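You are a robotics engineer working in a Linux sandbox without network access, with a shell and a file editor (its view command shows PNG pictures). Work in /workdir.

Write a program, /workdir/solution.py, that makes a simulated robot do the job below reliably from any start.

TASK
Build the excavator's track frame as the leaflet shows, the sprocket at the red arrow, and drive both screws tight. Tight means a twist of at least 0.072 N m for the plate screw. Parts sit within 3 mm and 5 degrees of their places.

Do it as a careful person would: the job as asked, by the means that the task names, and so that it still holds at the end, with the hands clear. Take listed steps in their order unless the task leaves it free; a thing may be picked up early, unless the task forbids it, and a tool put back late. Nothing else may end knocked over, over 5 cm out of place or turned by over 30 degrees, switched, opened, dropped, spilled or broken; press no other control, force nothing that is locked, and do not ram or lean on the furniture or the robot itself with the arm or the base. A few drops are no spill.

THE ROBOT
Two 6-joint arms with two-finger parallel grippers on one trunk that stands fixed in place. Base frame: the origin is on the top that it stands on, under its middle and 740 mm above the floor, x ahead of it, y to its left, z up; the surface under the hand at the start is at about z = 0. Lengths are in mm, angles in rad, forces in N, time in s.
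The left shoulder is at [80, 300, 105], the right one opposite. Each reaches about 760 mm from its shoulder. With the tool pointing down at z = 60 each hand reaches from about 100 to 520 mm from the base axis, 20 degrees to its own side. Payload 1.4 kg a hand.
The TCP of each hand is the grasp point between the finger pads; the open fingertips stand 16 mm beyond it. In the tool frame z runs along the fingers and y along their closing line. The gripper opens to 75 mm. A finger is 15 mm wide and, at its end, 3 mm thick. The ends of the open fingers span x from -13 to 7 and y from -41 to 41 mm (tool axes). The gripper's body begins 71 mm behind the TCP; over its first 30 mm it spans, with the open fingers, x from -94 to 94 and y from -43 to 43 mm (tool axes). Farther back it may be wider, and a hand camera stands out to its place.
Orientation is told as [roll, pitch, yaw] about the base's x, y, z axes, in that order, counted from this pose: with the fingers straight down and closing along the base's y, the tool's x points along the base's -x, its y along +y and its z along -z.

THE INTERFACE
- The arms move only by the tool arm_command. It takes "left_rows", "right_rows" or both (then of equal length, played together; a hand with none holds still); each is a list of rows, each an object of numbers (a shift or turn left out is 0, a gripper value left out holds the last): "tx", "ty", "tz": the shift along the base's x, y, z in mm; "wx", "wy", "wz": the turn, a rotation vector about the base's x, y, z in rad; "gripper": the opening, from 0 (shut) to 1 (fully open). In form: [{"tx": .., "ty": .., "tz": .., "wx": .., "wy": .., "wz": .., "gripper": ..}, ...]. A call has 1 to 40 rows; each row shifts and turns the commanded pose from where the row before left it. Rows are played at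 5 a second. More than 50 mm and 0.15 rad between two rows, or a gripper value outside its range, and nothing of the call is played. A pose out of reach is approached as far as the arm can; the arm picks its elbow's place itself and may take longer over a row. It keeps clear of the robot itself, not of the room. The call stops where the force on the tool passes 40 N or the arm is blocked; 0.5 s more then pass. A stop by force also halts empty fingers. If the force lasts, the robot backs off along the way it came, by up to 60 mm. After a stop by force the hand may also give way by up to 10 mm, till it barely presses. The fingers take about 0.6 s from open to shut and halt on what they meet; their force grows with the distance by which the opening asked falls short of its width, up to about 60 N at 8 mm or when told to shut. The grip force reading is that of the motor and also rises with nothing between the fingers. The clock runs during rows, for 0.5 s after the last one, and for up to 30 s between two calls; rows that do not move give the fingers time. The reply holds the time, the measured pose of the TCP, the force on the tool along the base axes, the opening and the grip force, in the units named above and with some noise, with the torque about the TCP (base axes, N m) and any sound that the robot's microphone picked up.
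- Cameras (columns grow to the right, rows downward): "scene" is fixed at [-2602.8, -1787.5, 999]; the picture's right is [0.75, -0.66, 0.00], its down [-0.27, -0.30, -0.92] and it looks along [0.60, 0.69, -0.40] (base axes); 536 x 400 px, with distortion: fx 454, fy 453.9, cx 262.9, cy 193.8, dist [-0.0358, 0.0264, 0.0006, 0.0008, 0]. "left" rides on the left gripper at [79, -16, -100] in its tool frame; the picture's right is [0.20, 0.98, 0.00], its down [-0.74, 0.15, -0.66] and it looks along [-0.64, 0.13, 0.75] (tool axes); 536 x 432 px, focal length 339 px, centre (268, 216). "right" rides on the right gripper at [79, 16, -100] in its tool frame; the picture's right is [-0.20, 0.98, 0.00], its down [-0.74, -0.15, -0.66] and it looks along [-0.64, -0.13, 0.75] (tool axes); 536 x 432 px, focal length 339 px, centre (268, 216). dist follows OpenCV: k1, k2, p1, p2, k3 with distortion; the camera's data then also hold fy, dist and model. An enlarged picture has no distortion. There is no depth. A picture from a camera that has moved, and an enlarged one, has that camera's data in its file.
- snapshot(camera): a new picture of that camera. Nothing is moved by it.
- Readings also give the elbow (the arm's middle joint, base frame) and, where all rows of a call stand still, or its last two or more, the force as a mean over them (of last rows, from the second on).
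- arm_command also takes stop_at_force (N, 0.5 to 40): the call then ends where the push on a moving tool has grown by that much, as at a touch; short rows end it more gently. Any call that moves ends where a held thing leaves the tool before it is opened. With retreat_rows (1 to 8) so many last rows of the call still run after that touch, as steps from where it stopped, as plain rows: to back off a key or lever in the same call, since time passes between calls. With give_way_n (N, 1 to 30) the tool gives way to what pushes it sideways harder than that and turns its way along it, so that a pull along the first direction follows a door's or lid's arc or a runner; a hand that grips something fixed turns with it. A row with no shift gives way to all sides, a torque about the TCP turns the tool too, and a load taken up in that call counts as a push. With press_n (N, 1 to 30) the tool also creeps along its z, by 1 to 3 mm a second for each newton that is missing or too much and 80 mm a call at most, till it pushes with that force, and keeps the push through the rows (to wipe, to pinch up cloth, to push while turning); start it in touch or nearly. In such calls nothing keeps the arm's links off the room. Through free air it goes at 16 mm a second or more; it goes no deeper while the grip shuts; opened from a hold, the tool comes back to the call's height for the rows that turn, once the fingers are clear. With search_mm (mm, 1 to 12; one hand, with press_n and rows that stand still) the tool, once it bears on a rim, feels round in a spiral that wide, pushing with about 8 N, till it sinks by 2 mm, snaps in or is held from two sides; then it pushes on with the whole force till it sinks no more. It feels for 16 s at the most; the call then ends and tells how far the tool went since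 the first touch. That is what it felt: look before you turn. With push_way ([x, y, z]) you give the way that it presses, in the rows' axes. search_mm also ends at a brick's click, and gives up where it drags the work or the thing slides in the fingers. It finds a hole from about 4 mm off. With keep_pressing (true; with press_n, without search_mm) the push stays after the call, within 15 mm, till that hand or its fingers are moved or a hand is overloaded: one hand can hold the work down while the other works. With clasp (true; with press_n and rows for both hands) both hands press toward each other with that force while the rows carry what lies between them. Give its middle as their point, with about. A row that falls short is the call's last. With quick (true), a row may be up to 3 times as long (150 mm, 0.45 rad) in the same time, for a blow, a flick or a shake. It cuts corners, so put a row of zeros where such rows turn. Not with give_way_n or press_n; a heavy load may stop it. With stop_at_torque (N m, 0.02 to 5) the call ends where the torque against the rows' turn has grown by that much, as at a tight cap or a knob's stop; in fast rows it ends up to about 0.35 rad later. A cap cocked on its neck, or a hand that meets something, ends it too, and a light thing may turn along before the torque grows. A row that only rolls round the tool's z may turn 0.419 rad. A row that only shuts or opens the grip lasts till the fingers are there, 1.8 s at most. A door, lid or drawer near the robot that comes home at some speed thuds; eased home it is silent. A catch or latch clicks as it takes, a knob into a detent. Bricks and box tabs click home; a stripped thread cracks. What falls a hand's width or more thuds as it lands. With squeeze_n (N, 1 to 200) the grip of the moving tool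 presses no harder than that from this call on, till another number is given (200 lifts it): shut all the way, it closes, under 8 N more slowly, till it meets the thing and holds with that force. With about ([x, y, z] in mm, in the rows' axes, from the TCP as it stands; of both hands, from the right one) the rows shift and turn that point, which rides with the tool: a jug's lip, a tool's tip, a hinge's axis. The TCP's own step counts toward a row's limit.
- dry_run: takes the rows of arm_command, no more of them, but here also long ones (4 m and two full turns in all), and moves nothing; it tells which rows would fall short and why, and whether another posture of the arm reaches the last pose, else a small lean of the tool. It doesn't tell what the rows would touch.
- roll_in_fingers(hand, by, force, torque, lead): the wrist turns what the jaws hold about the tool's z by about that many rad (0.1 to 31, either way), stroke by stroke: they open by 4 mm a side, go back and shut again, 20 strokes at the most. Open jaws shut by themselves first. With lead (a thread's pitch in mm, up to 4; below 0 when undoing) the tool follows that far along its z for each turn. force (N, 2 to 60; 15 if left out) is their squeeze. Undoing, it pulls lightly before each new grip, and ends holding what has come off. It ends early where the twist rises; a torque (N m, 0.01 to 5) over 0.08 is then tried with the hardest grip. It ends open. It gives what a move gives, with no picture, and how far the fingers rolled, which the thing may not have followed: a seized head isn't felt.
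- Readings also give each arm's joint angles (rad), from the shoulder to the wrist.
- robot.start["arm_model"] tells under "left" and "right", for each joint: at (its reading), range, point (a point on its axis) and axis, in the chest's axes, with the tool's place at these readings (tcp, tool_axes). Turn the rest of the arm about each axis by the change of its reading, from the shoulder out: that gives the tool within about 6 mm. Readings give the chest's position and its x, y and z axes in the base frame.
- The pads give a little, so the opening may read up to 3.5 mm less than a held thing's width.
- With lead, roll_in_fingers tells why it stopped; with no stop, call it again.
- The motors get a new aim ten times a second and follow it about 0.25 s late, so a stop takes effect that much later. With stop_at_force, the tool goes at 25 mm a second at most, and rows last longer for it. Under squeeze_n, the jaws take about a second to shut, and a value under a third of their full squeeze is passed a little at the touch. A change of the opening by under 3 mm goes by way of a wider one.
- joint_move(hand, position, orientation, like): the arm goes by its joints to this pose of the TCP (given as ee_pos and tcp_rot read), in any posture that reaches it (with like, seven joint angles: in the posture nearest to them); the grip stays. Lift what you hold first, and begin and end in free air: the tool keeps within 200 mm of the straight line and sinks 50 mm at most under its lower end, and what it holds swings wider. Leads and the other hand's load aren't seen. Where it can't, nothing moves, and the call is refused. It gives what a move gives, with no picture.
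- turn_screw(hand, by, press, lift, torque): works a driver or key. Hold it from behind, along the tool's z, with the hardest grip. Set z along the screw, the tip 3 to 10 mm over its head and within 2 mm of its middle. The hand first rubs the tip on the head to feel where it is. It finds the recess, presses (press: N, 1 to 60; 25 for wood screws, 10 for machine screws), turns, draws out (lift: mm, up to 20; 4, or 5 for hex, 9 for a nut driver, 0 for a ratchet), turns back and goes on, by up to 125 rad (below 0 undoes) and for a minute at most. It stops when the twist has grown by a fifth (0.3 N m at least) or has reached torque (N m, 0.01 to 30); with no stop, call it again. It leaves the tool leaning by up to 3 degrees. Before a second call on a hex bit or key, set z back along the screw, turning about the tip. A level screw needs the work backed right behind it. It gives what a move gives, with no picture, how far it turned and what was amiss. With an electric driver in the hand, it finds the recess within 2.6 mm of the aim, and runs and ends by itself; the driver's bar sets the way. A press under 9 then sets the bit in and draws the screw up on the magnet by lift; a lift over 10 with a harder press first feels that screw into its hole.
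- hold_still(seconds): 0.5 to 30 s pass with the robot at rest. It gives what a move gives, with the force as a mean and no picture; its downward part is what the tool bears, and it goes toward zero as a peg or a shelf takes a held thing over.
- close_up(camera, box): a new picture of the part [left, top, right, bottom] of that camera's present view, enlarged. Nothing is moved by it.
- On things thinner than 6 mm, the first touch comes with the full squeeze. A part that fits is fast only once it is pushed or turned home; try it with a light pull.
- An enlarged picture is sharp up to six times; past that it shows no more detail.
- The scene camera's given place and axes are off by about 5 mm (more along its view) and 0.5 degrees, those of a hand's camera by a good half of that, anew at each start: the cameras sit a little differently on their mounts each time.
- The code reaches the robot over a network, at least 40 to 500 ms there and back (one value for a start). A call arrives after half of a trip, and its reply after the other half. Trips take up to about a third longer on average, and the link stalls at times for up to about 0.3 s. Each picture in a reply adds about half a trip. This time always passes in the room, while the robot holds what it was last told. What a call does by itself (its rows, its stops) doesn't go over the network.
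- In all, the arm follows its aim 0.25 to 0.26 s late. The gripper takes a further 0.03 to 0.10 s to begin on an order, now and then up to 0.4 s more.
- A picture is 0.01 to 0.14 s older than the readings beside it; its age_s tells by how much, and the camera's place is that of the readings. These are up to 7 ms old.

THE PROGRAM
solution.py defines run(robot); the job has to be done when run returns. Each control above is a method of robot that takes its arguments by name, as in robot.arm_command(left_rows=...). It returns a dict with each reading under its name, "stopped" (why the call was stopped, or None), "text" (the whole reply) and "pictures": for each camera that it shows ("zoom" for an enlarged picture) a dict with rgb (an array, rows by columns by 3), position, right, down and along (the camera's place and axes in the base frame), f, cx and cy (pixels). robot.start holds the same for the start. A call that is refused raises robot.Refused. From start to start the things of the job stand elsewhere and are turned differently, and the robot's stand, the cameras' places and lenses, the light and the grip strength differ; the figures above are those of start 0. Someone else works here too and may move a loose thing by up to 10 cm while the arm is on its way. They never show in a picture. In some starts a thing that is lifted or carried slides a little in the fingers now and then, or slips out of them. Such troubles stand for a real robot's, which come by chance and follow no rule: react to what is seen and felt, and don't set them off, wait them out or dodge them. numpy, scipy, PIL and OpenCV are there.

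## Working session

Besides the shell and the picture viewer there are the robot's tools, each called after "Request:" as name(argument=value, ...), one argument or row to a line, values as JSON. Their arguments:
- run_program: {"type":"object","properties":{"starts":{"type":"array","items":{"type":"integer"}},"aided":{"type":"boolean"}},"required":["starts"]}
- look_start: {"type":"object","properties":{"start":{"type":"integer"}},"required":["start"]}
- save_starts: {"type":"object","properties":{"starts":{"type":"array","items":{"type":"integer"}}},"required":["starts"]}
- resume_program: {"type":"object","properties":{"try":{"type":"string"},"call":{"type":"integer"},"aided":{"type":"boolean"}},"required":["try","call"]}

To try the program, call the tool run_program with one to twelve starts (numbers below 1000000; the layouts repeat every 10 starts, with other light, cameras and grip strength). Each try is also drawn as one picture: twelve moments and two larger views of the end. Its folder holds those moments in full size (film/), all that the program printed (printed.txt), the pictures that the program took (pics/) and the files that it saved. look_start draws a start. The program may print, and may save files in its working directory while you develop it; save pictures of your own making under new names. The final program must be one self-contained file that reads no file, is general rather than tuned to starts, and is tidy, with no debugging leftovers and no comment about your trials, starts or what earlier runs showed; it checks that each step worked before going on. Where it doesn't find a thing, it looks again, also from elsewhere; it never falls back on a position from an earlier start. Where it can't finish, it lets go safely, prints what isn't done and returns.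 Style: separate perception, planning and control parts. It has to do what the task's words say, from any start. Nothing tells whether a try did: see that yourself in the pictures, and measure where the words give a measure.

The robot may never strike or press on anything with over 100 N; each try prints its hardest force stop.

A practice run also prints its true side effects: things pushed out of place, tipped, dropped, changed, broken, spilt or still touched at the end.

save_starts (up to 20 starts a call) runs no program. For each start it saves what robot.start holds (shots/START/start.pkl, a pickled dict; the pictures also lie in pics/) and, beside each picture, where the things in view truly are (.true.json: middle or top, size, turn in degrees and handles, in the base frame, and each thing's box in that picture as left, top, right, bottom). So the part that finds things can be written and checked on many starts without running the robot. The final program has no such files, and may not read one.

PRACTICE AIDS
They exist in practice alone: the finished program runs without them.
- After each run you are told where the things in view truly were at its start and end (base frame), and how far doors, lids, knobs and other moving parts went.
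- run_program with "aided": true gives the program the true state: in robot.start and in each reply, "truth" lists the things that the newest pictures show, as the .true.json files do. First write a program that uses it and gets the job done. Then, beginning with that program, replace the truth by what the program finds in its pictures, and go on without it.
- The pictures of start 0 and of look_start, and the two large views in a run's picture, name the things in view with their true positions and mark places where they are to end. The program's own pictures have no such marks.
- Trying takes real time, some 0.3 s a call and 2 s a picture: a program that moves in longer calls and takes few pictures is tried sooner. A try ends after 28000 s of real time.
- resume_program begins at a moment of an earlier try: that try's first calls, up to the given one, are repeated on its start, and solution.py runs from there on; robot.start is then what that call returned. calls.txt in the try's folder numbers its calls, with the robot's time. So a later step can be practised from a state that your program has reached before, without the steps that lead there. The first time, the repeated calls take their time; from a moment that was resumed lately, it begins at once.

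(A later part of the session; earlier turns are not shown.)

```bash
cd /workdir; cat src/a_geometry.py src/b_shapes.py
```

```text
"""Builds the excavator's track frame as its leaflet shows and drives both screws tight.

Parts of this file: geometry, the known shapes, the arm model, perception, planning, control, the job.
Lengths are in mm and angles in rad.  A pose is a 4 x 4 matrix.
"""
import itertools
import re
from contextlib import suppress
from dataclasses import dataclass
from enum import Enum
from functools import cache, cached_property, partial

import cv2
import numpy as np
from scipy.spatial import ConvexHull
from scipy.spatial.transform import Rotation

# ======================================================================================================
# Geometry
# ======================================================================================================

UP = np.array([0.0, 0.0, 1.0])
FINGERS_DOWN = np.diag([-1.0, 1.0, -1.0])


def unit(v):
    return v / np.maximum(np.linalg.norm(v, axis=-1, keepdims=True), 1e-12)


def norm(v):
    return float(np.linalg.norm(v))


def wrap(angle):
    return (angle + np.pi) % (2 * np.pi) - np.pi


def cross(a, b):
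    return np.array([a[1] * b[2] - a[2] * b[1], a[2] * b[0] - a[0] * b[2], a[0] * b[1] - a[1] * b[0]])


def turn(vector):
    """The rotation matrix of a rotation vector."""
    x, y, z = vector
    angle = (x * x + y * y + z * z) ** 0.5
    if angle < 1e-12:
        return np.eye(3)
    k = np.array([[0, -z, y], [z, 0, -x], [-y, x, 0]]) / angle
    return np.eye(3) + np.sin(angle) * k + (1 - np.cos(angle)) * k @ k


def turn_of(matrix):
    """The rotation vector of a rotation matrix."""
    return Rotation.from_matrix(matrix[:3, :3]).as_rotvec()


def turn_between(a, b):
    """The least rotation that takes direction a to direction b."""
    axis = cross(a, b)
    return turn(unit(axis) * np.arctan2(norm(axis), np.dot(a, b)))


def pose(position=(0, 0, 0), rotation=None):
    result = np.eye(4)
    result[:3, 3] = position
    if rotation is not None:
        result[:3, :3] = rotation
    return result


def flat_pose(x, y, yaw=0.0, z=0.0):
    return pose((x, y, z), turn((0, 0, yaw)))


def inverse(p):
    return pose(-p[:3, :3].T @ p[:3, 3], p[:3, :3].T)


def apply(p, points):
    return np.asarray(points, float) @ p[:3, :3].T + p[:3, 3]


def shifted(p, shift):
    return pose(p[:3, 3] + shift, p[:3, :3])


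def turned_about(point, rotation):
    return pose(point - rotation @ point, rotation)


def nudged(p, step):
    """The pose shifted by step[:3] and turned about its own origin by step[3:]."""
    return pose(p[:3, 3] + step[:3], turn(step[3:]) @ p[:3, :3])


def difference(a, b):
    """The step that nudges pose b onto pose a."""
    return np.concatenate([a[:3, 3] - b[:3, 3], turn_of(a[:3, :3] @ b[:3, :3].T)])


def yaw_of(p):
    return float(np.arctan2(p[1, 0], p[0, 0]))


def lean_of(p):
    return float(np.arccos(np.clip(p[2, 2], -1, 1)))


def heading(angle):
    return np.array([np.cos(angle), np.sin(angle), 0.0])


def hand_rotation(yaw, tilt=0.0):
    """Fingers down and closing level, the camera facing along yaw, the tips swung forward by tilt."""
    return turn((0, 0, yaw)) @ turn((0, -tilt, 0)) @ FINGERS_DOWN


def hand_yaw(tool):
    return float(np.arctan2(-tool[0, 1], tool[1, 1]))


def levelled(p, z):
    return flat_pose(*p[:2, 3], yaw_of(p), z)


def upright(part, point, axis=UP):
    """The part's pose with its foot at the point, turned as little as possible to stand along the axis."""
    return pose(point, turn_between(part[:3, 2], axis) @ part[:3, :3])


def at_distance(p, eye, distance):
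    """The pose slid along the line of sight until it is that far from the eye."""
    return pose(eye + distance * unit(p[:3, 3] - eye), p[:3, :3])
from a_geometry import *
# ======================================================================================================
# The known shapes: the edges that a camera sees of each, and the solids with which it hides other things
# ======================================================================================================


def line_edge(a, b, count, inset=0.0):
    """Points along a straight edge, each with its tangent: rows of six numbers."""
    a, b = np.array(a, float), np.array(b, float)
    along = unit(b - a)
    steps = inset + (norm(b - a) - 2 * inset) * (np.arange(count) + 0.5) / count
    return np.hstack([a + steps[:, None] * along, np.tile(along, (count, 1))])


def circle_edge(x, y, z, radius, count):
    angle = 2 * np.pi * (np.arange(count) + 0.5) / count
    c, s, zero = np.cos(angle), np.sin(angle), np.zeros(count)
    return np.column_stack([x + radius * c, y + radius * s, z + zero, -s, c, zero])


@dataclass
class Cylinder:
    radius: float
    bottom: float
    top: float
    x: float = 0.0
    y: float = 0.0

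    @property
    def hull(self):
        return np.vstack([circle_edge(self.x, self.y, z, self.radius, 16)[:, :3] for z in (self.bottom, self.top)])

    def hides(self, points, eye, margin):
        rays = eye - points
        rise = np.where(np.abs(rays[:, 2]) < 1e-6, 1e-6, rays[:, 2])
        ends = (np.array([[self.bottom - margin], [self.top + margin]]) - points[:, 2]) / rise
        first, last = np.maximum(ends.min(0), 0), np.minimum(ends.max(0), 1)
        offset = points[:, :2] - (self.x, self.y)
        nearest = -(offset * rays[:, :2]).sum(1) / np.maximum((rays[:, :2] ** 2).sum(1), 1e-9)
        closest = offset + rays[:, :2] * np.clip(nearest, first, np.maximum(first, last))[:, None]
        return (first < last) & (np.linalg.norm(closest, axis=1) < self.radius + margin)


class Convex:
    def __init__(self, corners):
        self.corners = np.array(corners, float)
        self.planes = np.unique(ConvexHull(self.corners).equations.round(6), axis=0)

    @classmethod
    def box(cls, xs, ys, zs):
        return cls(list(itertools.product(xs, ys, zs)))

    def distance(self, points):
        """A lower bound of the distance from the solid; negative inside."""
        return (points @ self.planes[:, :3].T + self.planes[:, 3]).max(-1)

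    def hides(self, points, eye, margin):
        start = points @ self.planes[:, :3].T + self.planes[:, 3] - margin
        slope = (eye - points) @ self.planes[:, :3].T
        crossing = -start / np.where(np.abs(slope) < 1e-9, 1e-9, slope)
        first = np.where(slope < -1e-9, crossing, 0).max(1)
        last = np.where(slope > -1e-9, crossing, 1).min(1)
        return np.maximum(first, 0) < np.minimum(last, 1)


def unhidden(edges, eye, solids, margin):
    seen = np.ones(len(edges), bool)
    for solid in solids:
        seen &= ~solid.hides(edges[:, :3], eye, margin)
    return seen


def prism_edges(sides, bottom, top, eye, spacing, inset):
    """The silhouette of upright walls, each given by its two corners in counterclockwise order."""
    edges = []
    for a, b in sides:
        facing = np.dot(eye[:2] - a, (b[1] - a[1], a[0] - b[0])) > 0
        z = bottom if facing else top
        edges.append(line_edge((*a, z), (*b, z), int(norm(b - a) / spacing) + 1, inset))
    return edges


class Turned:
    """A part made on a lathe, standing on its z axis.

    steps are its stacked cylinders and marks further circles on its top; held with the fingertips at grip_level
    it is grip_width wide.  Fallen over, it rests on the two rims (radius, z) of rests_on; let go with a lean
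    of up to safe_lean, it rights itself.
    """
    turns = (0.0,)

    def __init__(self, name, steps, marks, grip_level, grip_width, rests_on=None):
        self.name, self.marks, self.rests_on = name, marks, rests_on
        self.grip_level, self.grip_width = grip_level, grip_width
        self.solids = [Cylinder(*step) for step in steps]
        self.radius = max(solid.radius for solid in self.solids)
        self.height = max(z for _, z in marks)
        self.safe_lean = 0.3 if self.solids[0].radius > 5 else 0.0

    @property
    def hull(self):
        return Cylinder(self.radius, 0, self.height).hull

    @property
    def lying(self):
        """Its pose when it has fallen over along x, or None for a part that doesn't stay so."""
        if self.rests_on is None:
            return None
        (low_radius, low), (high_radius, high) = self.rests_on
        rotation = turn((0, np.arctan2(high - low, high_radius - low_radius), 0))
        return pose(-(rotation @ (low_radius, 0, low))[2] * UP, rotation)

    def round_edges(self, eye, solids):
        edges = [circle_edge(0, 0, z, radius, 24) for radius, z in self.marks]
        radii = [0] + [solid.radius for solid in solids] + [0]
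        for below, solid, above in zip(radii, solids, radii[2:]):
            count = 36 if solid.radius < 20 else 56
            edges += [circle_edge(0, 0, z, solid.radius, count)
                      for z, neighbour in ((solid.bottom, below), (solid.top, above)) if neighbour < solid.radius]
            graze = np.arccos(min(1.0, solid.radius / max(norm(eye[:2]), 1e-6)))
            for side in (-graze, graze):
                foot = heading(np.arctan2(eye[1], eye[0]) + side) * solid.radius
                edges.append(line_edge(foot + solid.bottom * UP, foot + solid.top * UP,
                                       int(round(solid.top - solid.bottom)) // 2 + 1))
        return edges

    def edges(self, eye):
        edges = np.vstack(self.round_edges(eye, self.solids))
        return edges[unhidden(edges, eye, self.solids, -0.08)]


class Sprocket(Turned):
    turns = np.radians(np.arange(-12, 12, 2.4))
    tooth = np.array([(23.5, -3.4), (29, -1.1), (29, 1.1), (23.5, 3.4)])

    def __init__(self):
        super().__init__("drive sprocket", [(23, 5, 11), (12, 11, 19.5)], [(6.95, 20), (6.25, 19.3)], 14, 24)
        self.radius = 29.0
        teeth = [self.tooth @ turn(UP * angle)[:2, :2] for angle in np.radians(np.arange(0, 360, 24))]
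        self.sides = [side for tooth in teeth for side in zip(tooth, tooth[1:])]

    def edges(self, eye):
        edges = np.vstack(self.round_edges(eye, self.solids[1:]) + prism_edges(self.sides, 5, 10.8, eye, 2.5, 0.3))
        return edges[unhidden(edges, eye, self.solids, -0.08)]


BUSH = Turned("axle bush", [(9.5, 0, 3), (6, 3, 22.2)], [(4.75, 23), (4.2, 22.45)], 9, 12, [(9.5, 3), (6, 22.2)])
TRACK_ROLLER = Turned("track roller", [(12, 0.4, 2.9), (10.2, 2.9, 20), (12, 20, 22.5)], [(4, 23), (3.3, 22.3)],
                      10, 24, [(12, 0.4), (12, 22.5)])
CARRIER_ROLLER = Turned("carrier roller", [(8, 0.4, 8), (7, 8, 15), (8, 15, 22.5)], [(7.5, 23), (4, 23), (3.3, 22.3)],
                        10, 16, [(8, 0.4), (8, 22.5)])
IDLER = Turned("idler wheel", [(24, 0.4, 7), (26.5, 7, 13), (24, 13, 19.6)], [(6.95, 20), (6.25, 19.3)], 4, 53)
SPROCKET = Sprocket()
SCREW = Turned("plate screw", [(2.5, 0.5, 12), (4.6, 12, 14.8)], [(3.7, 15.7), (2.9, 15.7)], 9.5, 9,
               [(2.5, 0.5), (4.6, 12)])
PARTS = [BUSH, TRACK_ROLLER, CARRIER_ROLLER, IDLER, SPROCKET, SCREW]

OUTLINE = np.array([(-88, -28), (88, -28), (134, -13), (134, 9), (80, 28), (-80, 28), (-134, 9), (-134, -13)], float)
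ARROW = np.array([(-111, -2), (-83.5, -12), (-83.5, 8)])
AXLES = [(-122, -2), (122, -2)]
TRACK_PINS = [(-69, -21), (-23, -21), (23, -21), (69, -21)]
CARRIER_PINS = [(-70, 21), (70, 21)]
POSTS = [(-30, 10), (36, 10)]
REST_LEVEL, BLOCK_LEVEL, PLATE_WIDTH = 14.0, 12.0, 56.0
SCREW_LENGTH, SCREW_PITCH, SCREW_TRAVEL = 12.0, 0.8, 5.0
SHEET, FLANGE, POST_TOP, PIN_TOP, AXLE_TOP, PLATE_THICKNESS = 5.0, 3.0, 29.0, 33.2, 36.0, 4.0


def sheet_rim(spacing):
    """Points around the outline of frame and side plate."""
    corners = np.column_stack([OUTLINE, np.zeros(len(OUTLINE))])
    return np.vstack([line_edge(a, b, int(norm(b - a) / spacing) + 1)[:, :3] for a, b in zip(corners, np.roll(corners, -1, 0))])


def sheet_edges(eye, bottom, top, face):
    """The outline that frame and side plate share, and the red arrow on the face of both."""
    edges = prism_edges(zip(OUTLINE, np.roll(OUTLINE, -1, 0)), bottom, top, eye, 3.5, 5)
    return edges + [line_edge((*a, face), (*b, face), 10, 2.5) for a, b in zip(ARROW, np.roll(ARROW, -1, 0))]


def sheet_hull(top):
    return np.array([(*corner, z) for corner in OUTLINE for z in (0, top)])


class Frame:
    """The track frame, with the parts on it that hide some of its edges."""
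    name, radius = "track frame", 134.0
    pins = ([Cylinder(4.0, SHEET, 34.7, *at) for at in AXLES]
            + [Cylinder(2.95, SHEET, 31.95, *at) for at in TRACK_PINS + CARRIER_PINS]
            + [Cylinder(4.9, SHEET, 28.5, *at) for at in POSTS])

    def __init__(self, seats=()):
        self.parts = [Cylinder(seat.shape.radius, seat.level, seat.level + seat.shape.height, *seat.at) for seat in seats]
        self.solids = self.pins + self.parts
        self.hull = np.vstack([sheet_hull(SHEET)] + [solid.hull for solid in self.solids])

    def edges(self, eye):
        sheet = np.vstack(sheet_edges(eye, 0.7, 4.7, SHEET))
        tops = np.vstack([circle_edge(pin.x, pin.y, pin.top, pin.radius, 14) for pin in self.pins]
                         + [circle_edge(*at, 28.5, 2.2, 10) for at in POSTS])
        return np.vstack([sheet[unhidden(sheet, eye, self.solids, 1.0)], tops[unhidden(tops, eye, self.parts, 0.3)]])


class Plate:
    name, radius = "side plate", 134.0
    hull = sheet_hull(PLATE_THICKNESS)
    solids = [Convex(hull)]
    holes = [(at, 4.3) for at in AXLES] + [(at, 3.4) for at in TRACK_PINS + CARRIER_PINS] + [(at, 2.8) for at in POSTS]

    def edges(self, eye):
        rims = [circle_edge(*at, PLATE_THICKNESS, radius, 14) for at, radius in self.holes]
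        return np.vstack(sheet_edges(eye, 0, PLATE_THICKNESS, PLATE_THICKNESS) + rims)


class ArmFoot:
    """The sheet by which an arm is fixed to the table, with the arm's base on it."""
    radius = 100.0

    def edges(self, eye):
        sides = [line_edge((x, -90, 3), (x, 90, 3), 40) for x in (-35, 35)]
        ends = [line_edge((-25, y, 3), (25, y, 3), 14) for y in (-100, 100)]
        holes = [circle_edge(x, y, 3, 3.3, 8) for x in (-20, 20) for y in (-90, -50, 50, 90)]
        edges = np.vstack(sides + ends + holes)
        return edges[unhidden(edges, eye, [Cylinder(42, 0, 140)], 0)]


class Fingertips:
    """The outline of the ends of both fingers when they are fully open, in the tool's frame."""
    lines = [((5, 0, 15.8), (-5.5, 0, 16), 5), ((-6, 0, 15.3), (-15, 0, 6), 8), ((5, 0, 15.6), (5, 1, 15.6), 1),
             ((5, 1.3, 16.2), (5, 2.3, 16.2), 2), ((5, 3.1, 14.8), (5, 7.5, -9), 16)]

    def edges(self, eye):
        return np.vstack([line_edge(*(np.add(end, (0, FULL_OPENING / 2, 0)) * (1, side, 1) for end in (a, b)), count)
                          for side in (-1, 1) for a, b, count in self.lines])


FRAME, PLATE, ARM_FOOT, FINGERTIPS = Frame(), Plate(), ArmFoot(), Fingertips()
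FULL_OPENING = 75.0


@dataclass(eq=False)
class Seat:
    """Where on the frame a part belongs, and the levels of the pin's top and of the tightest place that it goes over."""
    shape: Turned
    at: tuple
    level: float
    pin_top: float
    entry: float

    @property
    def pose(self):
        return flat_pose(*self.at, z=self.level)


@dataclass(eq=False)
class Thing:
    shape: object
    pose: np.ndarray

    @property
    def hull(self):
        return apply(self.pose, self.shape.hull)

    @property
    def middle(self):
        return self.hull.mean(0)

    @property
    def column(self):
        """The upright column (x, y, radius, top) that holds it."""
        return *self.middle[:2], np.linalg.norm((self.hull - self.middle)[:, :2], axis=1).max(), self.hull[:, 2].max()

    @property
    def lies(self):
        """Whether it has fallen over."""
        return lean_of(self.pose) > 0.7


# In the leaflet's order; the first axle is the one at the red arrow.
SEATS = ([Seat(BUSH, at, SHEET, AXLE_TOP, AXLE_TOP) for at in AXLES]
         + [Seat(shape, at, SHEET + FLANGE, AXLE_TOP, SHEET + BUSH.height) for shape, at in zip((SPROCKET, IDLER), AXLES)]
         + [Seat(TRACK_ROLLER, at, SHEET, PIN_TOP, PIN_TOP) for at in TRACK_PINS]
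         + [Seat(CARRIER_ROLLER, at, SHEET, PIN_TOP, PIN_TOP) for at in CARRIER_PINS])


@cache
def gripper_solids(opening):
    """Both fingers, each in two pieces, and the gripper's body, in the tool's frame."""
    sections = [(16.5, -5.5, 5, 3), (6, -15, 6, 4.7), (-10, -22, 6, 8), (-58, -44, 6, 34)]
    fingers = [Convex([(x, side * (opening / 2 + y), z) for z, back, front, thick in piece
                       for x in (back, front) for y in (0, thick)])
               for side in (-1, 1) for piece in (sections[:3], sections[2:])]
    return fingers + [Convex.box((-75, 6), (-90, 90), (-100, -56))]
```

```bash
cd /workdir; cat src/c_arm.py
```

```text
from a_geometry import *
# ======================================================================================================
# The arm model
# ======================================================================================================

JOINTS = [0, 1, 3, 4, 5, 6]
FINGERTIP = np.array([0.0, 0.0, 16.0])


def read_tool(reply, side):
    angles = reply[side + "_tcp_rot"]
    return pose(reply[side + "_ee_pos"], Rotation.from_euler("xyz", angles).as_matrix() @ FINGERS_DOWN)


def read_joints(reply, side):
    return np.array(reply[side + "_joint angles"])[JOINTS]


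def read_camera(picture):
    axes = np.array([picture["right"], picture["down"], picture["along"]]).T
    return pose(picture["position"], Rotation.from_matrix(axes).as_matrix())


@dataclass
class Posture:
    """A point on and the direction of each joint's axis, and the torque that the arm's weight puts on it."""
    points: np.ndarray
    axes: np.ndarray
    torques: np.ndarray

    @property
    def leans(self):
        """To which side of its slack each joint is pressed, from -1 to 1."""
        return np.tanh(8 * self.torques)


class ArmModel:
    """An arm's kinematics, and what is known of the errors between its motor readings and where it really is.

    leeway is a function that asks the robot how much room it leaves the tool between two sets of joint readings;
    failed holds the joint readings of grasps that did not work out.
    """

    OFFSET, GIVE, SLACK = slice(0, 6), slice(6, 12), slice(12, 18)
    BASE_TURN, BASE_SHIFT, TOOL_SHIFT, CAMERA_TURN = slice(18, 21), slice(21, 24), slice(24, 27), slice(27, 30)
    ERROR_SPREAD = np.r_[np.radians([2, 1.5, 1.5, 2.5, 2.5, 2.5]), np.radians([0.01, 0.06, 0.08, 0.3, 0.6, 0.8]),
                         np.radians([0.01, 0.1, 0.1, 0.15, 0.15, 0.15]), np.radians([0.5, 1.5, 0.01]), 8, 8, 0.7,
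                         [1.5] * 3, [0.006] * 3]
    USUAL_ERRORS = np.r_[np.zeros(6), np.radians([0, 0.06, 0.06, 0.45, 0.8, 0]), np.zeros(18)]

    def __init__(self, start, side, leeway=None):
        self.leeway, self.failed = leeway, []
        model = start["arm_model"][side]
        chest = pose(start["chest position"], np.array(start["chest axes"]).T)
        self.rest = np.array(model["at"])[JOINTS]
        self.low, self.high = np.array(model["range"])[JOINTS].T
        self.points = apply(chest, model["point"])[JOINTS]
        self.axes = unit(np.array(model["axis"])[JOINTS] @ chest[:3, :3].T)
        self.rest_tool = chest @ pose(model["tcp"], Rotation.from_matrix(np.array(model["tool_axes"]).T).as_matrix())
        self.base = self.points[0] * [1, 1, 0]
        self.sense = np.sign(self.axes[0, 2])
        self.given_mount = inverse(read_tool(start, side)) @ read_camera(start["pictures"][side])
        self.mount = self.given_mount
        self.errors = self.USUAL_ERRORS
        self.certainty = np.diag(1 / self.ERROR_SPREAD ** 2)

    def forward(self, q):
        """The tool's pose as it is read at these joint readings, and the joints' points and axes."""
        rotation, shift = np.eye(3), np.zeros(3)
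        points, axes = np.empty((6, 3)), np.empty((6, 3))
        for i in range(6):
            points[i], axes[i] = rotation @ self.points[i] + shift, rotation @ self.axes[i]
            rotation = rotation @ turn(self.axes[i] * (q[i] - self.rest[i]))
            shift = points[i] - rotation @ self.points[i]
        return pose(shift, rotation) @ self.rest_tool, points, axes

    def posture(self, q):
        tool, points, axes = self.forward(q)
        masses = np.array([(points[1] + points[2]) / 2, (points[2] + points[3]) / 2, points[4],
                           apply(tool, (-30, 0, -110))])
        weights = np.array([13.7, 9.8, 7.8, 8.8]) / 1000
        carried = np.array([1, 2, 4, 5]) >= np.arange(6)[:, None]
        arms = masses - points[:, None]
        moments = arms[..., 0] * axes[:, None, 1] - arms[..., 1] * axes[:, None, 0]
        return Posture(points, axes, (moments * carried) @ weights)

    def base_error(self):
        return shifted(turned_about(self.points[0], turn(self.errors[self.BASE_TURN])), self.errors[self.BASE_SHIFT])

    def joint_errors(self, posture):
        return self.errors[self.OFFSET] + self.errors[self.GIVE] * posture.torques + self.errors[self.SLACK] * posture.leans

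    def bend(self, posture):
        motion = self.base_error()
        for point, axis, angle in zip(posture.points, posture.axes, self.joint_errors(posture)):
            motion = motion @ turned_about(point, turn(axis * angle))
        return motion

    def real(self, posture, reading):
        """Where the tool is when it is read so."""
        return self.bend(posture) @ reading @ pose(self.errors[self.TOOL_SHIFT])

    def reading(self, posture, tool):
        """How the tool is read when it is there."""
        return inverse(self.bend(posture)) @ tool @ pose(-self.errors[self.TOOL_SHIFT])

    def real_at(self, q):
        return self.real(self.posture(q), self.forward(q)[0])

    @property
    def camera_on_tool(self):
        return turned_about(FINGERTIP, turn(self.errors[self.CAMERA_TURN])) @ self.mount

    def sensitivity(self, posture, tool, point):
        """How each error shifts and turns a thing that the camera sees at this point."""
        def about(centres, axes):
            return np.hstack([np.cross(axes, point - centres), axes])

        joints = about(posture.points, posture.axes)
        return np.vstack([joints, joints * posture.torques[:, None], joints * posture.leans[:, None],
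                          about(self.points[0], np.eye(3)), np.eye(3, 6), tool[:3, :3].T @ np.eye(3, 6),
                          about(apply(tool, FINGERTIP), tool[:3, :3].T)]).T

    def azimuth(self, point):
        return float(np.arctan2(point[1] - self.base[1], point[0] - self.base[0]))

    def radius(self, point):
        return norm(np.asarray(point)[:2] - self.base[:2])

    def solve(self, tool, near=None, margin=0.03):
        """The joint readings that really put the tool there, or None where it is out of reach."""
        tool = inverse(self.base_error()) @ tool @ pose(-self.errors[self.TOOL_SHIFT])
        if near is None:
            azimuth = self.azimuth(apply(tool, (-43, 0, -166)))
            roll = wrap(azimuth - hand_yaw(tool))
            near = np.array([self.sense * azimuth, 0.4, 1.6, 1.0, np.pi / 2, self.sense * roll])
        q = np.array(near, float)
        weights = np.array([1, 1, 1, 200, 200, 200])
        for _ in range(20):
            now, points, axes = self.forward(q)
            miss = difference(tool, now) * weights
            if norm(miss) < 0.05:
                q = q - self.joint_errors(self.posture(q))
                return q if np.all((q > self.low + margin) & (q < self.high - margin)) else None
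            jacobian = np.vstack([np.cross(axes, now[:3, 3] - points).T, 200 * axes.T])
            step = np.linalg.solve(jacobian.T @ jacobian + np.eye(6), jacobian.T @ miss)
            q = np.clip(q + step * min(1, 0.6 / np.abs(step).max()), self.low - 0.3, self.high + 0.3)
        return None
```

```bash
cd /workdir; cat src/d_fit.py src/e_scene.py
```

```text
from b_shapes import *
from c_arm import *
# ======================================================================================================
# Perception: fitting the known shapes to pictures
# ======================================================================================================

PICTURE_SIZE = np.array([536, 432])
SIDES_OF_EDGES = np.radians(np.arange(0, 180, 22.5))


class View:
    """A picture from a hand's camera, with what is needed to tell where that camera really was."""

    def __init__(self, picture, arm, q, opening):
        self.rgb = picture["rgb"]
        self.f = picture["f"]
        self.centre = np.array([picture["cx"], picture["cy"]]) - 0.5
        self.arm, self.opening = arm, opening
        self.posture = arm.posture(q)
        self.reading = read_camera(picture) @ inverse(arm.given_mount)
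        lab = cv2.cvtColor(self.rgb.astype(np.float32) / 255, cv2.COLOR_RGB2Lab) * np.float32([1, 1.3, 1.3])
        self.lab = cv2.GaussianBlur(lab, (0, 0), 0.7)
        self.gripper = gripper_solids(round(opening))
        self.update()

    def update(self):
        """Places the camera by the arm's present calibration."""
        self.tool = self.arm.real(self.posture, self.reading)
        self.camera = self.tool @ self.arm.camera_on_tool
        self.eye = self.camera[:3, 3]

    def pixels(self, points):
        local = (np.asarray(points, float) - self.eye) @ self.camera[:3, :3]
        return local[..., :2] / np.maximum(local[..., 2:], 1.0) * self.f + self.centre

    def rays(self, pixels):
        flat = (np.asarray(pixels, float) - self.centre) / self.f
        return unit(np.concatenate([flat, np.ones_like(flat[..., :1])], -1) @ self.camera[:3, :3].T)

    def on_level(self, pixels, z):
        rays = self.rays(pixels)
        return self.eye + rays * (z - self.eye[2]) / np.minimum(rays[..., 2:], -1e-3)

    def in_picture(self, pixels, border=3):
        return np.all((pixels > border) & (pixels < np.array(self.rgb.shape[1::-1]) - 1 - border), -1)

    def in_sight(self, points, others=(), margin=0.7):
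        """Which points lie in the picture, hidden neither by the gripper nor by the other (shape, pose) things."""
        seen = self.in_picture(self.pixels(points))
        for solids, place in [(self.gripper, self.tool)] + [(shape.solids, place) for shape, place in others]:
            back = inverse(place)
            seen &= unhidden(apply(back, points), apply(back, self.eye), solids, margin)
        return seen

    def outline(self, shape, place, others=()):
        """The shape's edge points as seen here: their places in the room and the picture, and their normals."""
        edges = shape.edges(apply(inverse(place), self.eye))
        points, tangents = apply(place, edges[:, :3]), edges[:, 3:] @ place[:3, :3].T
        if shape is not FINGERTIPS:
            seen = self.in_sight(points, others)
            points, tangents = points[seen], tangents[seen]
        pixels = self.pixels(points)
        return points, pixels, unit(self.pixels(points + 0.1 * tangents) - pixels)[:, ::-1] * (1, -1)

    def edge_peaks(self, pixels, normals, reach):
        """Along each normal: the offsets of the colour steps, and their strengths."""
        offsets = np.arange(-reach - 2, reach + 3)
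        tangents = normals[:, ::-1] * (1, -1)
        grid = (pixels[:, None, None] + normals[:, None, None] * offsets[:, None, None]
                + tangents[:, None, None] * np.array([-1.3, 0, 1.3])[:, None])
        colours = cv2.remap(self.lab, grid.reshape(len(pixels), -1, 2).astype(np.float32), None, cv2.INTER_LINEAR,
                            borderMode=cv2.BORDER_REPLICATE).reshape(len(pixels), len(offsets), 3, 3).mean(2)
        slope = np.linalg.norm(colours[:, 2:] - colours[:, :-2], axis=2) / 2
        before, at, after = slope[:, :-2], slope[:, 1:-1], slope[:, 2:]
        peak = (at >= before) & (at > after) & (at > 0.6)
        between = (before - after) / np.minimum(2 * (before - 2 * at + after), -1e-9)
        return offsets[2:-2] + np.where(peak, between, 0), np.where(peak, at, 0)

    @cached_property
    def edge_field(self):
        """Edge strength and direction at each pixel, as the two parts of a doubled angle."""
        lab = cv2.GaussianBlur(self.lab, (0, 0), 0.8)
        gx, gy = cv2.Sobel(lab, -1, 1, 0) / 8, cv2.Sobel(lab, -1, 0, 1) / 8
        xx, yy, xy = (gx * gx).sum(2), (gy * gy).sum(2), (gx * gy).sum(2)
        gain = 1 / (xx + yy + 1.5 ** 2)
        return [cv2.GaussianBlur(part * gain, (0, 0), 1.0) for part in (xx - yy, 2 * xy)]

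    def match(self, pixels, normals, reach):
        """How well these edge points meet the picture's edges at each shift of up to reach pixels."""
        size = 2 * reach + 1
        pixels = pixels.round().astype(int)
        corner = pixels.min(0)
        span = pixels.max(0) - corner + 1
        total = np.zeros((size, size), np.float32)
        weights = (normals[:, 0] ** 2 - normals[:, 1] ** 2, 2 * normals[:, 0] * normals[:, 1])
        for part, weight in zip(self.edge_field, weights):
            kernel = np.zeros(span[::-1], np.float32)
            np.add.at(kernel, tuple((pixels - corner).T[::-1]), weight)
            window = cv2.warpAffine(part, np.float32([[1, 0, reach - corner[0]], [0, 1, reach - corner[1]]]),
                                    tuple(int(n) for n in span + size - 1), flags=cv2.INTER_NEAREST)
            total += cv2.matchTemplate(window, kernel, cv2.TM_CCORR)
        return total / len(pixels)


@dataclass
class Fit:
    pose: np.ndarray
    share: float = 0.0
    count: int = 0
    information: np.ndarray = None
    least_share: float = 0.0

    @property
    def good(self):
        return self.share > 0.55 and self.count > 20


def search(view, shape, guess, reach, turns=(0.0,), scales=(1.0,), others=(), level=False):
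    """The pose within reach (mm) of the guess at which the shape's edges best meet the picture's.

    The guess is swung about the camera, or with level it slides over the table; it is tried at each turn about
    the line of sight (the upright, with level) and at each scale.
    """
    points = view.outline(shape, guess, others)[0]
    if len(points) < 10:
        return guess, 0.0
    middle = points.mean(0)
    sight = middle - view.eye
    reach = int(np.ceil(reach * view.f / norm(sight)))
    best = (guess, -1.0)
    for angle, scale in itertools.product(turns, scales):
        centre = view.eye + sight / scale
        tried = shifted(turned_about(middle, turn((UP if level else unit(sight)) * angle)) @ guess, centre - middle)
        points, pixels, normals = view.outline(shape, tried, others)
        if len(points) < 10:
            continue
        scores = view.match(pixels, normals, reach)
        row, column = np.unravel_index(scores.argmax(), scores.shape)
        if scores[row, column] > best[1]:
            pixel = view.pixels(centre) + (column - reach, row - reach)
            move = (pose(view.on_level(pixel, centre[2]) - centre) if level
                    else turned_about(view.eye, turn_between(unit(sight), view.rays(pixel))))
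            best = (move @ tried, float(scores[row, column]))
    return best


def refine(views, shape, guess, spread, others=(), widths=(4, 2.5, 1.5, 1, 0.8), expected=None):
    """Draws the shape's edges onto those in the pictures.

    spread tells how far (shifts and turns along the room's axes) the pose may lie from the expected one.
    """
    expected = guess if expected is None else expected
    prior = np.diag(1 / np.square(spread)) if np.ndim(spread) == 1 else np.linalg.inv(spread)
    place = guess
    for width in widths:
        rows, misses, strengths, directions = [], [], [], []
        for view in views:
            points, pixels, normals = view.outline(shape, place, others)
            if not len(points):
                continue
            offsets, strength = view.edge_peaks(pixels, normals, int(2.5 * width) + 1)
            liking = np.sqrt(np.minimum(strength, 10)) * np.exp(-offsets ** 2 / (2 * (1.5 * width) ** 2))
            chosen = np.arange(len(points)), liking.argmax(1)
            local = (points - view.eye) @ view.camera[:3, :3]
            pull = np.column_stack([normals, -(normals * local[:, :2]).sum(1) / local[:, 2]])
            pull = (pull * view.f / local[:, 2:]) @ view.camera[:3, :3].T
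            rows.append(np.hstack([pull, np.cross(points - place[:3, 3], pull)]))
            misses.append(offsets[chosen])
            strengths.append(strength[chosen])
            directions.append(normals)
        if not rows:
            return Fit(guess, information=prior)
        jacobian, miss, strength = np.vstack(rows), np.concatenate(misses), np.concatenate(strengths)
        away, step = difference(place, expected), np.zeros(6)
        for _ in range(5):
            weight = np.minimum(strength, 3) / 3 / (1 + ((miss - jacobian @ step) / (0.7 * width + 0.3)) ** 2) ** 2
            information = jacobian.T @ (jacobian * weight[:, None])
            step = np.linalg.solve(information + prior, jacobian.T @ (weight * miss) - prior @ away)
        place = nudged(place, step)
    met = (np.abs(miss - jacobian @ step) < 1.2) & (strength > 0)
    facing = (np.vstack(directions) @ [np.cos(SIDES_OF_EDGES), np.sin(SIDES_OF_EDGES)]) ** 4
    return Fit(place, float(met.mean()), int(met.sum()), information, float((met @ facing / (facing.sum(0) + 1)).min()))


def fit_sheet_freely(view, shape, guess, others=()):
    """The pose of the frame or the plate in a picture of an arm whose calibration can't be trusted yet."""
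    spread = [20] * 3 + [0.1] * 3
    guess = search(view, shape, guess, 10 + 0.16 * norm(guess[:3, 3] - view.eye), np.radians(np.arange(-9, 10, 1.5)),
                   (0.9, 0.95, 1, 1.05, 1.1), others)[0]
    guess = refine([view], shape, guess, spread, others, (5, 3, 2, 1.2)).pose
    guess = search(view, shape, guess, 6, np.radians([-1, 0, 1]), (0.98, 1, 1.02), others)[0]
    return refine([view], shape, guess, spread, others, (3, 2, 1.2, 0.8, 0.8))


def fit_lying(views, shape, guess, reach, turns, others=()):
    """The pose of a thing that rests level near the guess, searched in the first picture and refined in all."""
    guess = search(views[0], shape, guess, reach, turns, others=others, level=True)[0]
    return refine(views, shape, guess, [5, 5, 1.0, 0.006, 0.006, 0.1], others)


def fit_held(view, shape, guess, others=()):
    """The pose of a part between the fingers, where it may have slid or swung; a screw may also be cocked sideways."""
    ahead, across = view.tool[:3, 0], view.tool[:3, 1]
    cocks = (0, -0.2, 0.2) if shape is SCREW else (0,)
    spread = np.zeros((6, 6))
    spread[:3, :3] = 2.0 ** 2 * np.eye(3) - (2.0 ** 2 - (0.5 + 7 * max(cocks)) ** 2) * np.outer(across, across)
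    spread[3:, 3:] = 0.02 ** 2 * np.eye(3) + sum(np.outer(axis, axis)
                                                 for axis in (0.04 * across, 0.4 * max(cocks) * ahead, guess[:3, 2]))
    best = None
    for swing, cock in itertools.product((0, -0.15, 0.15, -0.3, 0.3), cocks):
        swung = turned_about(apply(guess, UP * shape.height * 0.7), turn(across * swing + ahead * cock)) @ guess
        found = search(view, shape, swung, 5, others=others)[0]
        fit = refine([view], shape, found, spread, others, (5, 3.5, 2.5, 1.5, 1, 0.8), pose(found[:3, 3], swung[:3, :3]))
        if best is None or fit.share > best.share + 0.03 + 0.15 * abs(swing):
            best = fit
        if best.share > 0.8:
            break
    return best


def fit_on_pin(view, shape, seat, heights, others=()):
    """The pose of a part on a pin or in a hole, where it may be stuck at about one of these heights over its seat."""
    fits = []
    for height in heights:
        guess = shifted(seat, height * UP)
        found = search(view, shape, guess, 2.5, shape.turns, others=others, level=True)[0]
        free = refine([view], shape, found, [1, 1, 3, 0.05, 0.05, 1], others).pose
        on_axis = pose(guess[:3, 3], found[:3, :3])
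        fits.append(refine([view], shape, free, [0.4, 0.4, 3, 0.02, 0.02, 1], others, (1.2, 0.8, 0.8), on_axis))
        if fits[-1].share > 0.8:
            break
    return max(fits, key=lambda fit: fit.share)


def camera_mount(view):
    """The camera's pose on the tool, as a picture of the open fingertips shows it."""
    guess = search(view, FINGERTIPS, view.tool, 10, np.radians([-1, 0, 1]), np.arange(0.92, 1.09, 0.02))[0]
    fit = refine([view], FINGERTIPS, guess, [10] * 3 + [0.006] * 3, widths=(2, 1.2, 0.8, 0.8))
    return shifted(view.arm.mount, FINGERTIP - apply(inverse(view.tool) @ fit.pose, FINGERTIP))


class Sighting:
    """A thing's pose relative to the camera of one picture, and how sure that is."""

    def __init__(self, view, thing, fit):
        self.view, self.thing = view, thing
        self.relative = inverse(view.camera) @ fit.pose
        centre, size = fit.pose[:3, 3], thing.shape.radius
        lever = np.eye(6)
        lever[:3, 3:] = np.cross(centre - apply(view.tool, (0, 0, -130)), np.eye(3)).T
        play = lever @ np.diag(np.square([0.25] * 3 + [0.002] * 3)) @ lever.T
        depth = np.r_[(centre - view.eye) * 0.15 / size, 0, 0, 0]
        lean = np.diag(np.square([0, 0, 0] + [0.4 / size] * 3))
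        noise = np.linalg.inv(fit.information + 1e-4 * np.eye(6)) + play + np.outer(depth, depth) + lean
        self.whiten = np.linalg.inv(np.linalg.cholesky(noise))


def learn(arm, sightings, unmeasured):
    """Calibrates the arm by its sightings, and with it measures where the unmeasured things lie on their levels.

    Returns for each sighting how many standard deviations of it stay unexplained.
    """
    count, level_moves = len(arm.errors), np.eye(6)[:, [0, 1, 5]]
    prior = np.diag(np.r_[1 / arm.ERROR_SPREAD ** 2, [1e-6] * 3 * len(unmeasured)])
    for attempt in range(7):
        normal, gradient, unexplained = prior.copy(), prior[:, :count] @ (arm.USUAL_ERRORS - arm.errors), []
        for sighting in sightings:
            view = sighting.view
            view.update()
            seen = view.camera @ sighting.relative
            miss = sighting.whiten @ difference(sighting.thing.pose, seen)
            jacobian = sighting.whiten @ np.hstack([arm.sensitivity(view.posture, view.tool, seen[:3, 3])]
                                                   + [-level_moves * (thing is sighting.thing) for thing in unmeasured])
            unexplained.append(norm(miss) / 6 ** 0.5)
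            weight = 1 / (1 + (unexplained[-1] / 2.5) ** 2) if attempt > 1 else 1.0
            normal += weight * jacobian.T @ jacobian
            gradient += weight * jacobian.T @ miss
        step = np.linalg.solve(normal, gradient)
        arm.errors = arm.errors + step[:count]
        for thing, move in zip(unmeasured, step[count:].reshape(-1, 3)):
            thing.pose = nudged(thing.pose, level_moves @ move)
    arm.certainty = np.linalg.inv(np.linalg.inv(normal)[:count, :count])
    return np.array(unexplained)
from d_fit import *
# ======================================================================================================
# Perception: what stands on the table
# ======================================================================================================

WORK_MIDDLE = np.array([150.0, -150.0, 0.0])
MAP_CELL = 4.0
MAP = np.dstack([*np.meshgrid(np.arange(-300, 900, MAP_CELL), np.arange(-900, 900, MAP_CELL)), np.zeros((450, 300))])


def disc(diameter):
    size = int(diameter) // 2 * 2 + 1
    return cv2.getStructuringElement(cv2.MORPH_ELLIPSE, (size, size))


def morph(mask, operation, diameter):
    return cv2.morphologyEx(mask.astype(np.uint8), operation, disc(diameter)) > 0


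def log_colours(rgb):
    """Per pixel the logarithms of green, of red over green and of blue over green."""
    logs = np.log(cv2.GaussianBlur(rgb.astype(np.float32), (0, 0), 1.0) + 6)
    return np.dstack([logs[..., 1], logs[..., 0] - logs[..., 1], logs[..., 2] - logs[..., 1]])


def sample(view, image, points):
    """The image's values where the view shows these points; zero outside of it."""
    pixels = view.pixels(points).astype(np.float32)
    values = cv2.remap(image.astype(np.float32), pixels.reshape(-1, pixels.shape[-2], 2), None, cv2.INTER_NEAREST)
    return values.reshape(pixels.shape[:-1] + image.shape[2:])


def covered(view, hulls, margin=0):
    """The pixels that these convex sets of points cover, and those up to margin pixels around them."""
    mask = np.zeros(view.rgb.shape[:2], np.uint8)
    for points in hulls:
        ahead = points[(points - view.eye) @ view.camera[:3, 2] > 20]
        if len(ahead) > 2:
            cv2.fillConvexPoly(mask, cv2.convexHull(view.pixels(ahead).round().astype(np.int32)), 1)
    return morph(mask, cv2.MORPH_DILATE, 2 * margin + 1)


def behind_gripper(view):
    return covered(view, [apply(view.tool, solid.corners) for solid in view.gripper], view.f / 60)


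class TableColour:
    """The green of the table's top as one camera shows it."""

    def __init__(self, views):
        colours = np.vstack([log_colours(view.rgb)[~behind_gripper(view) & (view.rgb.max(2) < 250)][::7] for view in views])
        colours = colours[(colours[:, 1] + colours[:, 2] / 2 < 0) & (colours[:, 0] > np.median(colours[:, 0]) - 0.4)]
        counts, reds, blues = np.histogram2d(colours[:, 1], colours[:, 2], np.arange(-0.8, 0.6, 0.02))
        row, column = np.unravel_index(cv2.GaussianBlur(counts, (0, 0), 1).argmax(), counts.shape)
        self.green = np.median(colours[np.linalg.norm(colours[:, 1:] - (reds[row], blues[column]), axis=1) < 0.05], 0)

    def relative(self, view):
        return log_colours(view.rgb) - self.green

    def table(self, view):
        light, red, blue = self.relative(view).transpose(2, 0, 1)
        washed_out = (view.rgb[..., 1] > 250) & (view.rgb[..., 2] > 200) & (self.green[0] > np.log(215))
        return (np.hypot(red, blue) < 0.09) & (light > -0.7) | washed_out

    def wooden(self, view):
        _, red, blue = self.relative(view).transpose(2, 0, 1)
        return (red > 0.15) & (blue < -0.12)

    def pale(self, view):
        """Paper, and the floor beyond the table's edge."""
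        light, red, blue = self.relative(view).transpose(2, 0, 1)
        return (light > -0.25) & (red - blue < 0.4)


def find_sheets(view, colour):
    """Frame and side plate, found by their red arrows: (shape, fit) for each that the view shows."""
    relative, table, open_view = colour.relative(view), colour.table(view), ~behind_gripper(view)
    red = relative[..., 1] > np.where(relative[..., 2] > -0.25, 0.45, 0.7)
    _, _, stats, centres = cv2.connectedComponentsWithStats(red.astype(np.uint8))
    inner, outer = sheet_rim(6) * (0.92, 0.7, 1), sheet_rim(6) * (1.1, 1.4, 1)
    found = []
    for area, centre in zip(stats[1:, cv2.CC_STAT_AREA], centres[1:]):
        area *= (norm(view.on_level(centre, 0) - view.eye) / view.f) ** 2
        if not 100 < area < 700:
            continue
        around = view.on_level(centre, 0) + circle_edge(0, 0, 0, 16, 12)[:, :3]
        yellow = np.median(sample(view, relative[..., 1] - relative[..., 2], around)) > 0.22
        shape, level, face = (PLATE, REST_LEVEL, PLATE_THICKNESS) if yellow else (FRAME, 0.0, SHEET)
        arrow = view.on_level(centre, level + face) - face * UP
        places = [flat_pose(*arrow[:2], yaw, level) @ pose((*-ARROW.mean(0), 0)) for yaw in np.radians(np.arange(0, 360, 3))]
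        votes = np.where(table, 1.0, -1.0) * open_view
        inside, outside = (sample(view, votes, np.array([apply(place, ring) for place in places])).mean(1)
                           for ring in (inner, outer))
        best = np.argmax(outside - inside)
        if outside[best] > 0.15 and inside[best] < -0.4:
            fit = fit_sheet_freely(view, shape, places[best])
            if fit.share > 0.6 and fit.count > 80:
                found.append((shape, fit))
    return found


def bulky(mask, scale):
    """What of a mask (scale: mm a pixel) belongs to things far larger than the loose parts."""
    inner = cv2.distanceTransform(mask.astype(np.uint8), cv2.DIST_L2, 3) * scale > 36
    return mask & (cv2.distanceTransform((~inner).astype(np.uint8), cv2.DIST_L2, 3) * scale < 56)


@dataclass
class Overview:
    """A picture from high above the table, with its camera's table colour and the robot's parts that stand in it."""
    view: View
    colour: TableColour
    robot: list

    def open_to_view(self):
        return ~behind_gripper(self.view) & ~covered(self.view, self.robot, 3)

    def odd_pixels(self, sheets):
        """What differs from the bare table around it, and belongs neither to these hulls nor to anything bulky."""
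        view, scale = self.view, self.view.eye[2] / self.view.f
        known = covered(view, sheets, 3 / scale) | ~self.open_to_view()
        table = self.colour.table(view)
        weight = (morph(table, cv2.MORPH_ERODE, 4 / scale) & ~known).astype(np.float32)
        weighted = np.dstack([view.lab * weight[..., None], weight])
        ground = cv2.GaussianBlur(weighted, (0, 0), 5 / scale) + 0.02 * cv2.blur(weighted, (int(80 / scale),) * 2)
        odd = np.linalg.norm(view.lab - ground[..., :3] / (ground[..., 3:] + 1e-6), axis=2) > 9
        large = morph(bulky(~morph(table, cv2.MORPH_OPEN, 5 / scale) & ~known, scale), cv2.MORPH_DILATE, 6 / scale)
        return morph(odd, cv2.MORPH_CLOSE, 4 / scale) & ~known & ~large


def thickest_spot(view, odd):
    """The middle of the thickest patch of odd pixels and that patch, or None where only specks are left."""
    scale = view.eye[2] / view.f
    depth = cv2.distanceTransform(odd.astype(np.uint8), cv2.DIST_L2, 3) * scale
    row, column = np.unravel_index(depth.argmax(), depth.shape)
    if depth[row, column] < 1.7:
        return None
    rows, columns = np.indices(odd.shape)
    labels = cv2.connectedComponents(odd.astype(np.uint8))[1]
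    patch = (labels == labels[row, column]) & (np.hypot(rows - row, columns - column) * scale < 45)
    return np.array([columns[patch].mean(), rows[patch].mean()]), patch


def fit_part(view, shape, pixel, reach, lying=False, level=0.0):
    """The best pose of a part that stands or lies within reach (mm) of what the view shows at that pixel."""
    rest = shifted(shape.lying if lying else pose(), level * UP)
    middle = apply(rest, UP * shape.height / 2)
    guess = shifted(rest, view.on_level(pixel, middle[2]) - middle)
    return fit_lying([view], shape, guess, reach, np.radians(np.arange(0, 360, 12)) if lying else shape.turns)


def identify(view, colour, pixel, reach):
    """The part that an enlarged picture shows near that pixel, on the table or in the screw block; or None."""
    def located(shape, lying):
        fit = fit_part(view, shape, pixel, reach, lying)
        if fit.share < 0.62 or fit.count < 25:
            return None
        hull, scale = Thing(shape, fit.pose).hull, norm(fit.pose[:3, 3] - view.eye) / view.f
        around = covered(view, [hull], 5 / scale) & ~covered(view, [hull], 1.5 / scale)
        if colour.table(view)[around].mean() > 0.4:
            return shape, fit
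        if shape is SCREW and not lying and colour.pale(view)[around].mean() < 0.3:
            return shape, fit_part(view, shape, view.pixels(hull.mean(0)), 4, level=BLOCK_LEVEL)
        return None

    for lying in (False, True):
        found = list(filter(None, (located(shape, lying) for shape in PARTS if shape.rests_on or not lying)))
        if found:
            shape, fit = max(found, key=lambda item: item[1].count * item[1].share ** 2)
            return Thing(shape, fit.pose)
    return None


class TableMap:
    """Where the table has been seen bare, where the air has been seen through at a screwdriver's height, and the rest."""

    def __init__(self):
        self.bare, self.airy = np.zeros((2, *MAP.shape[:2]), bool)
        self.times_seen, self.times_pale = np.zeros((2, *MAP.shape[:2]))

    def add(self, overview):
        view, colour, clear = overview.view, overview.colour, overview.open_to_view()
        table = colour.table(view)
        self.bare |= sample(view, clear & morph(table, cv2.MORPH_OPEN, view.f / 100), MAP) > 0
        low = morph(clear & morph(table | colour.wooden(view), cv2.MORPH_CLOSE, view.f / 80), cv2.MORPH_ERODE, view.f / 40)
        self.airy |= sample(view, low, np.array([MAP + level * UP for level in (115, 140, 165)])).any(0)
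        self.times_seen += sample(view, clear, MAP)
        self.times_pale += sample(view, clear & colour.pale(view), MAP)

    @staticmethod
    def at(cells, points):
        index = ((np.asarray(points)[..., :2] - MAP[0, 0, :2]) / MAP_CELL).round().astype(int)
        index = np.clip(index, 0, np.array(cells.shape[::-1]) - 1)
        return cells[index[..., 1], index[..., 0]]

    def clutter(self, known):
        """Upright columns (x, y, radius, top) that fill what stands on the table apart from the known hulls.

        Small things are low; bulky ones are as tall as the tool block or its drivers or, if pale, slope like the leaflet.
        """
        free = np.zeros(self.bare.shape, np.uint8)
        for hull in known:
            cv2.fillConvexPoly(free, cv2.convexHull(((hull - MAP[0, 0])[:, :2] / MAP_CELL).round().astype(np.int32)), 1)
        free = self.bare | morph(free, cv2.MORPH_DILATE, 24 / MAP_CELL)
        unseen, paleness = self.times_seen == 0, self.times_pale / np.maximum(self.times_seen, 1)
        taken = morph(~unseen & ~free, cv2.MORPH_OPEN, 3)
        pale = cv2.blur(paleness * taken, (21, 21)) > 0.3 * cv2.blur(1.0 * taken, (21, 21))
        tall, sloping = bulky(taken, MAP_CELL) & ~pale, bulky(taken | unseen, MAP_CELL) & taken & pale
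        drivers = tall & morph(tall & ~self.airy, cv2.MORPH_DILATE, 3)
        points = MAP[::3, ::3][(taken | unseen)[::3, ::3]]
        toward_robot = points[:, None] - unit(points - WORK_MIDDLE)[:, None] * np.arange(0, 200, MAP_CELL)[:, None]
        behind_edge = np.cumsum(self.at(free, toward_robot), axis=1) == 0
        on_slope = (self.at(sloping, toward_robot) & behind_edge).any(1) & ~behind_edge[:, -1]
        tops = np.select([self.at(drivers, points), self.at(tall, points), on_slope, self.at(taken & ~sloping, points)],
                         [230, 72, 1.4 * MAP_CELL * behind_edge.sum(1), 19])
        return np.column_stack([points[:, :2], np.full(len(points), 8.0), tops])[tops > 0]
```

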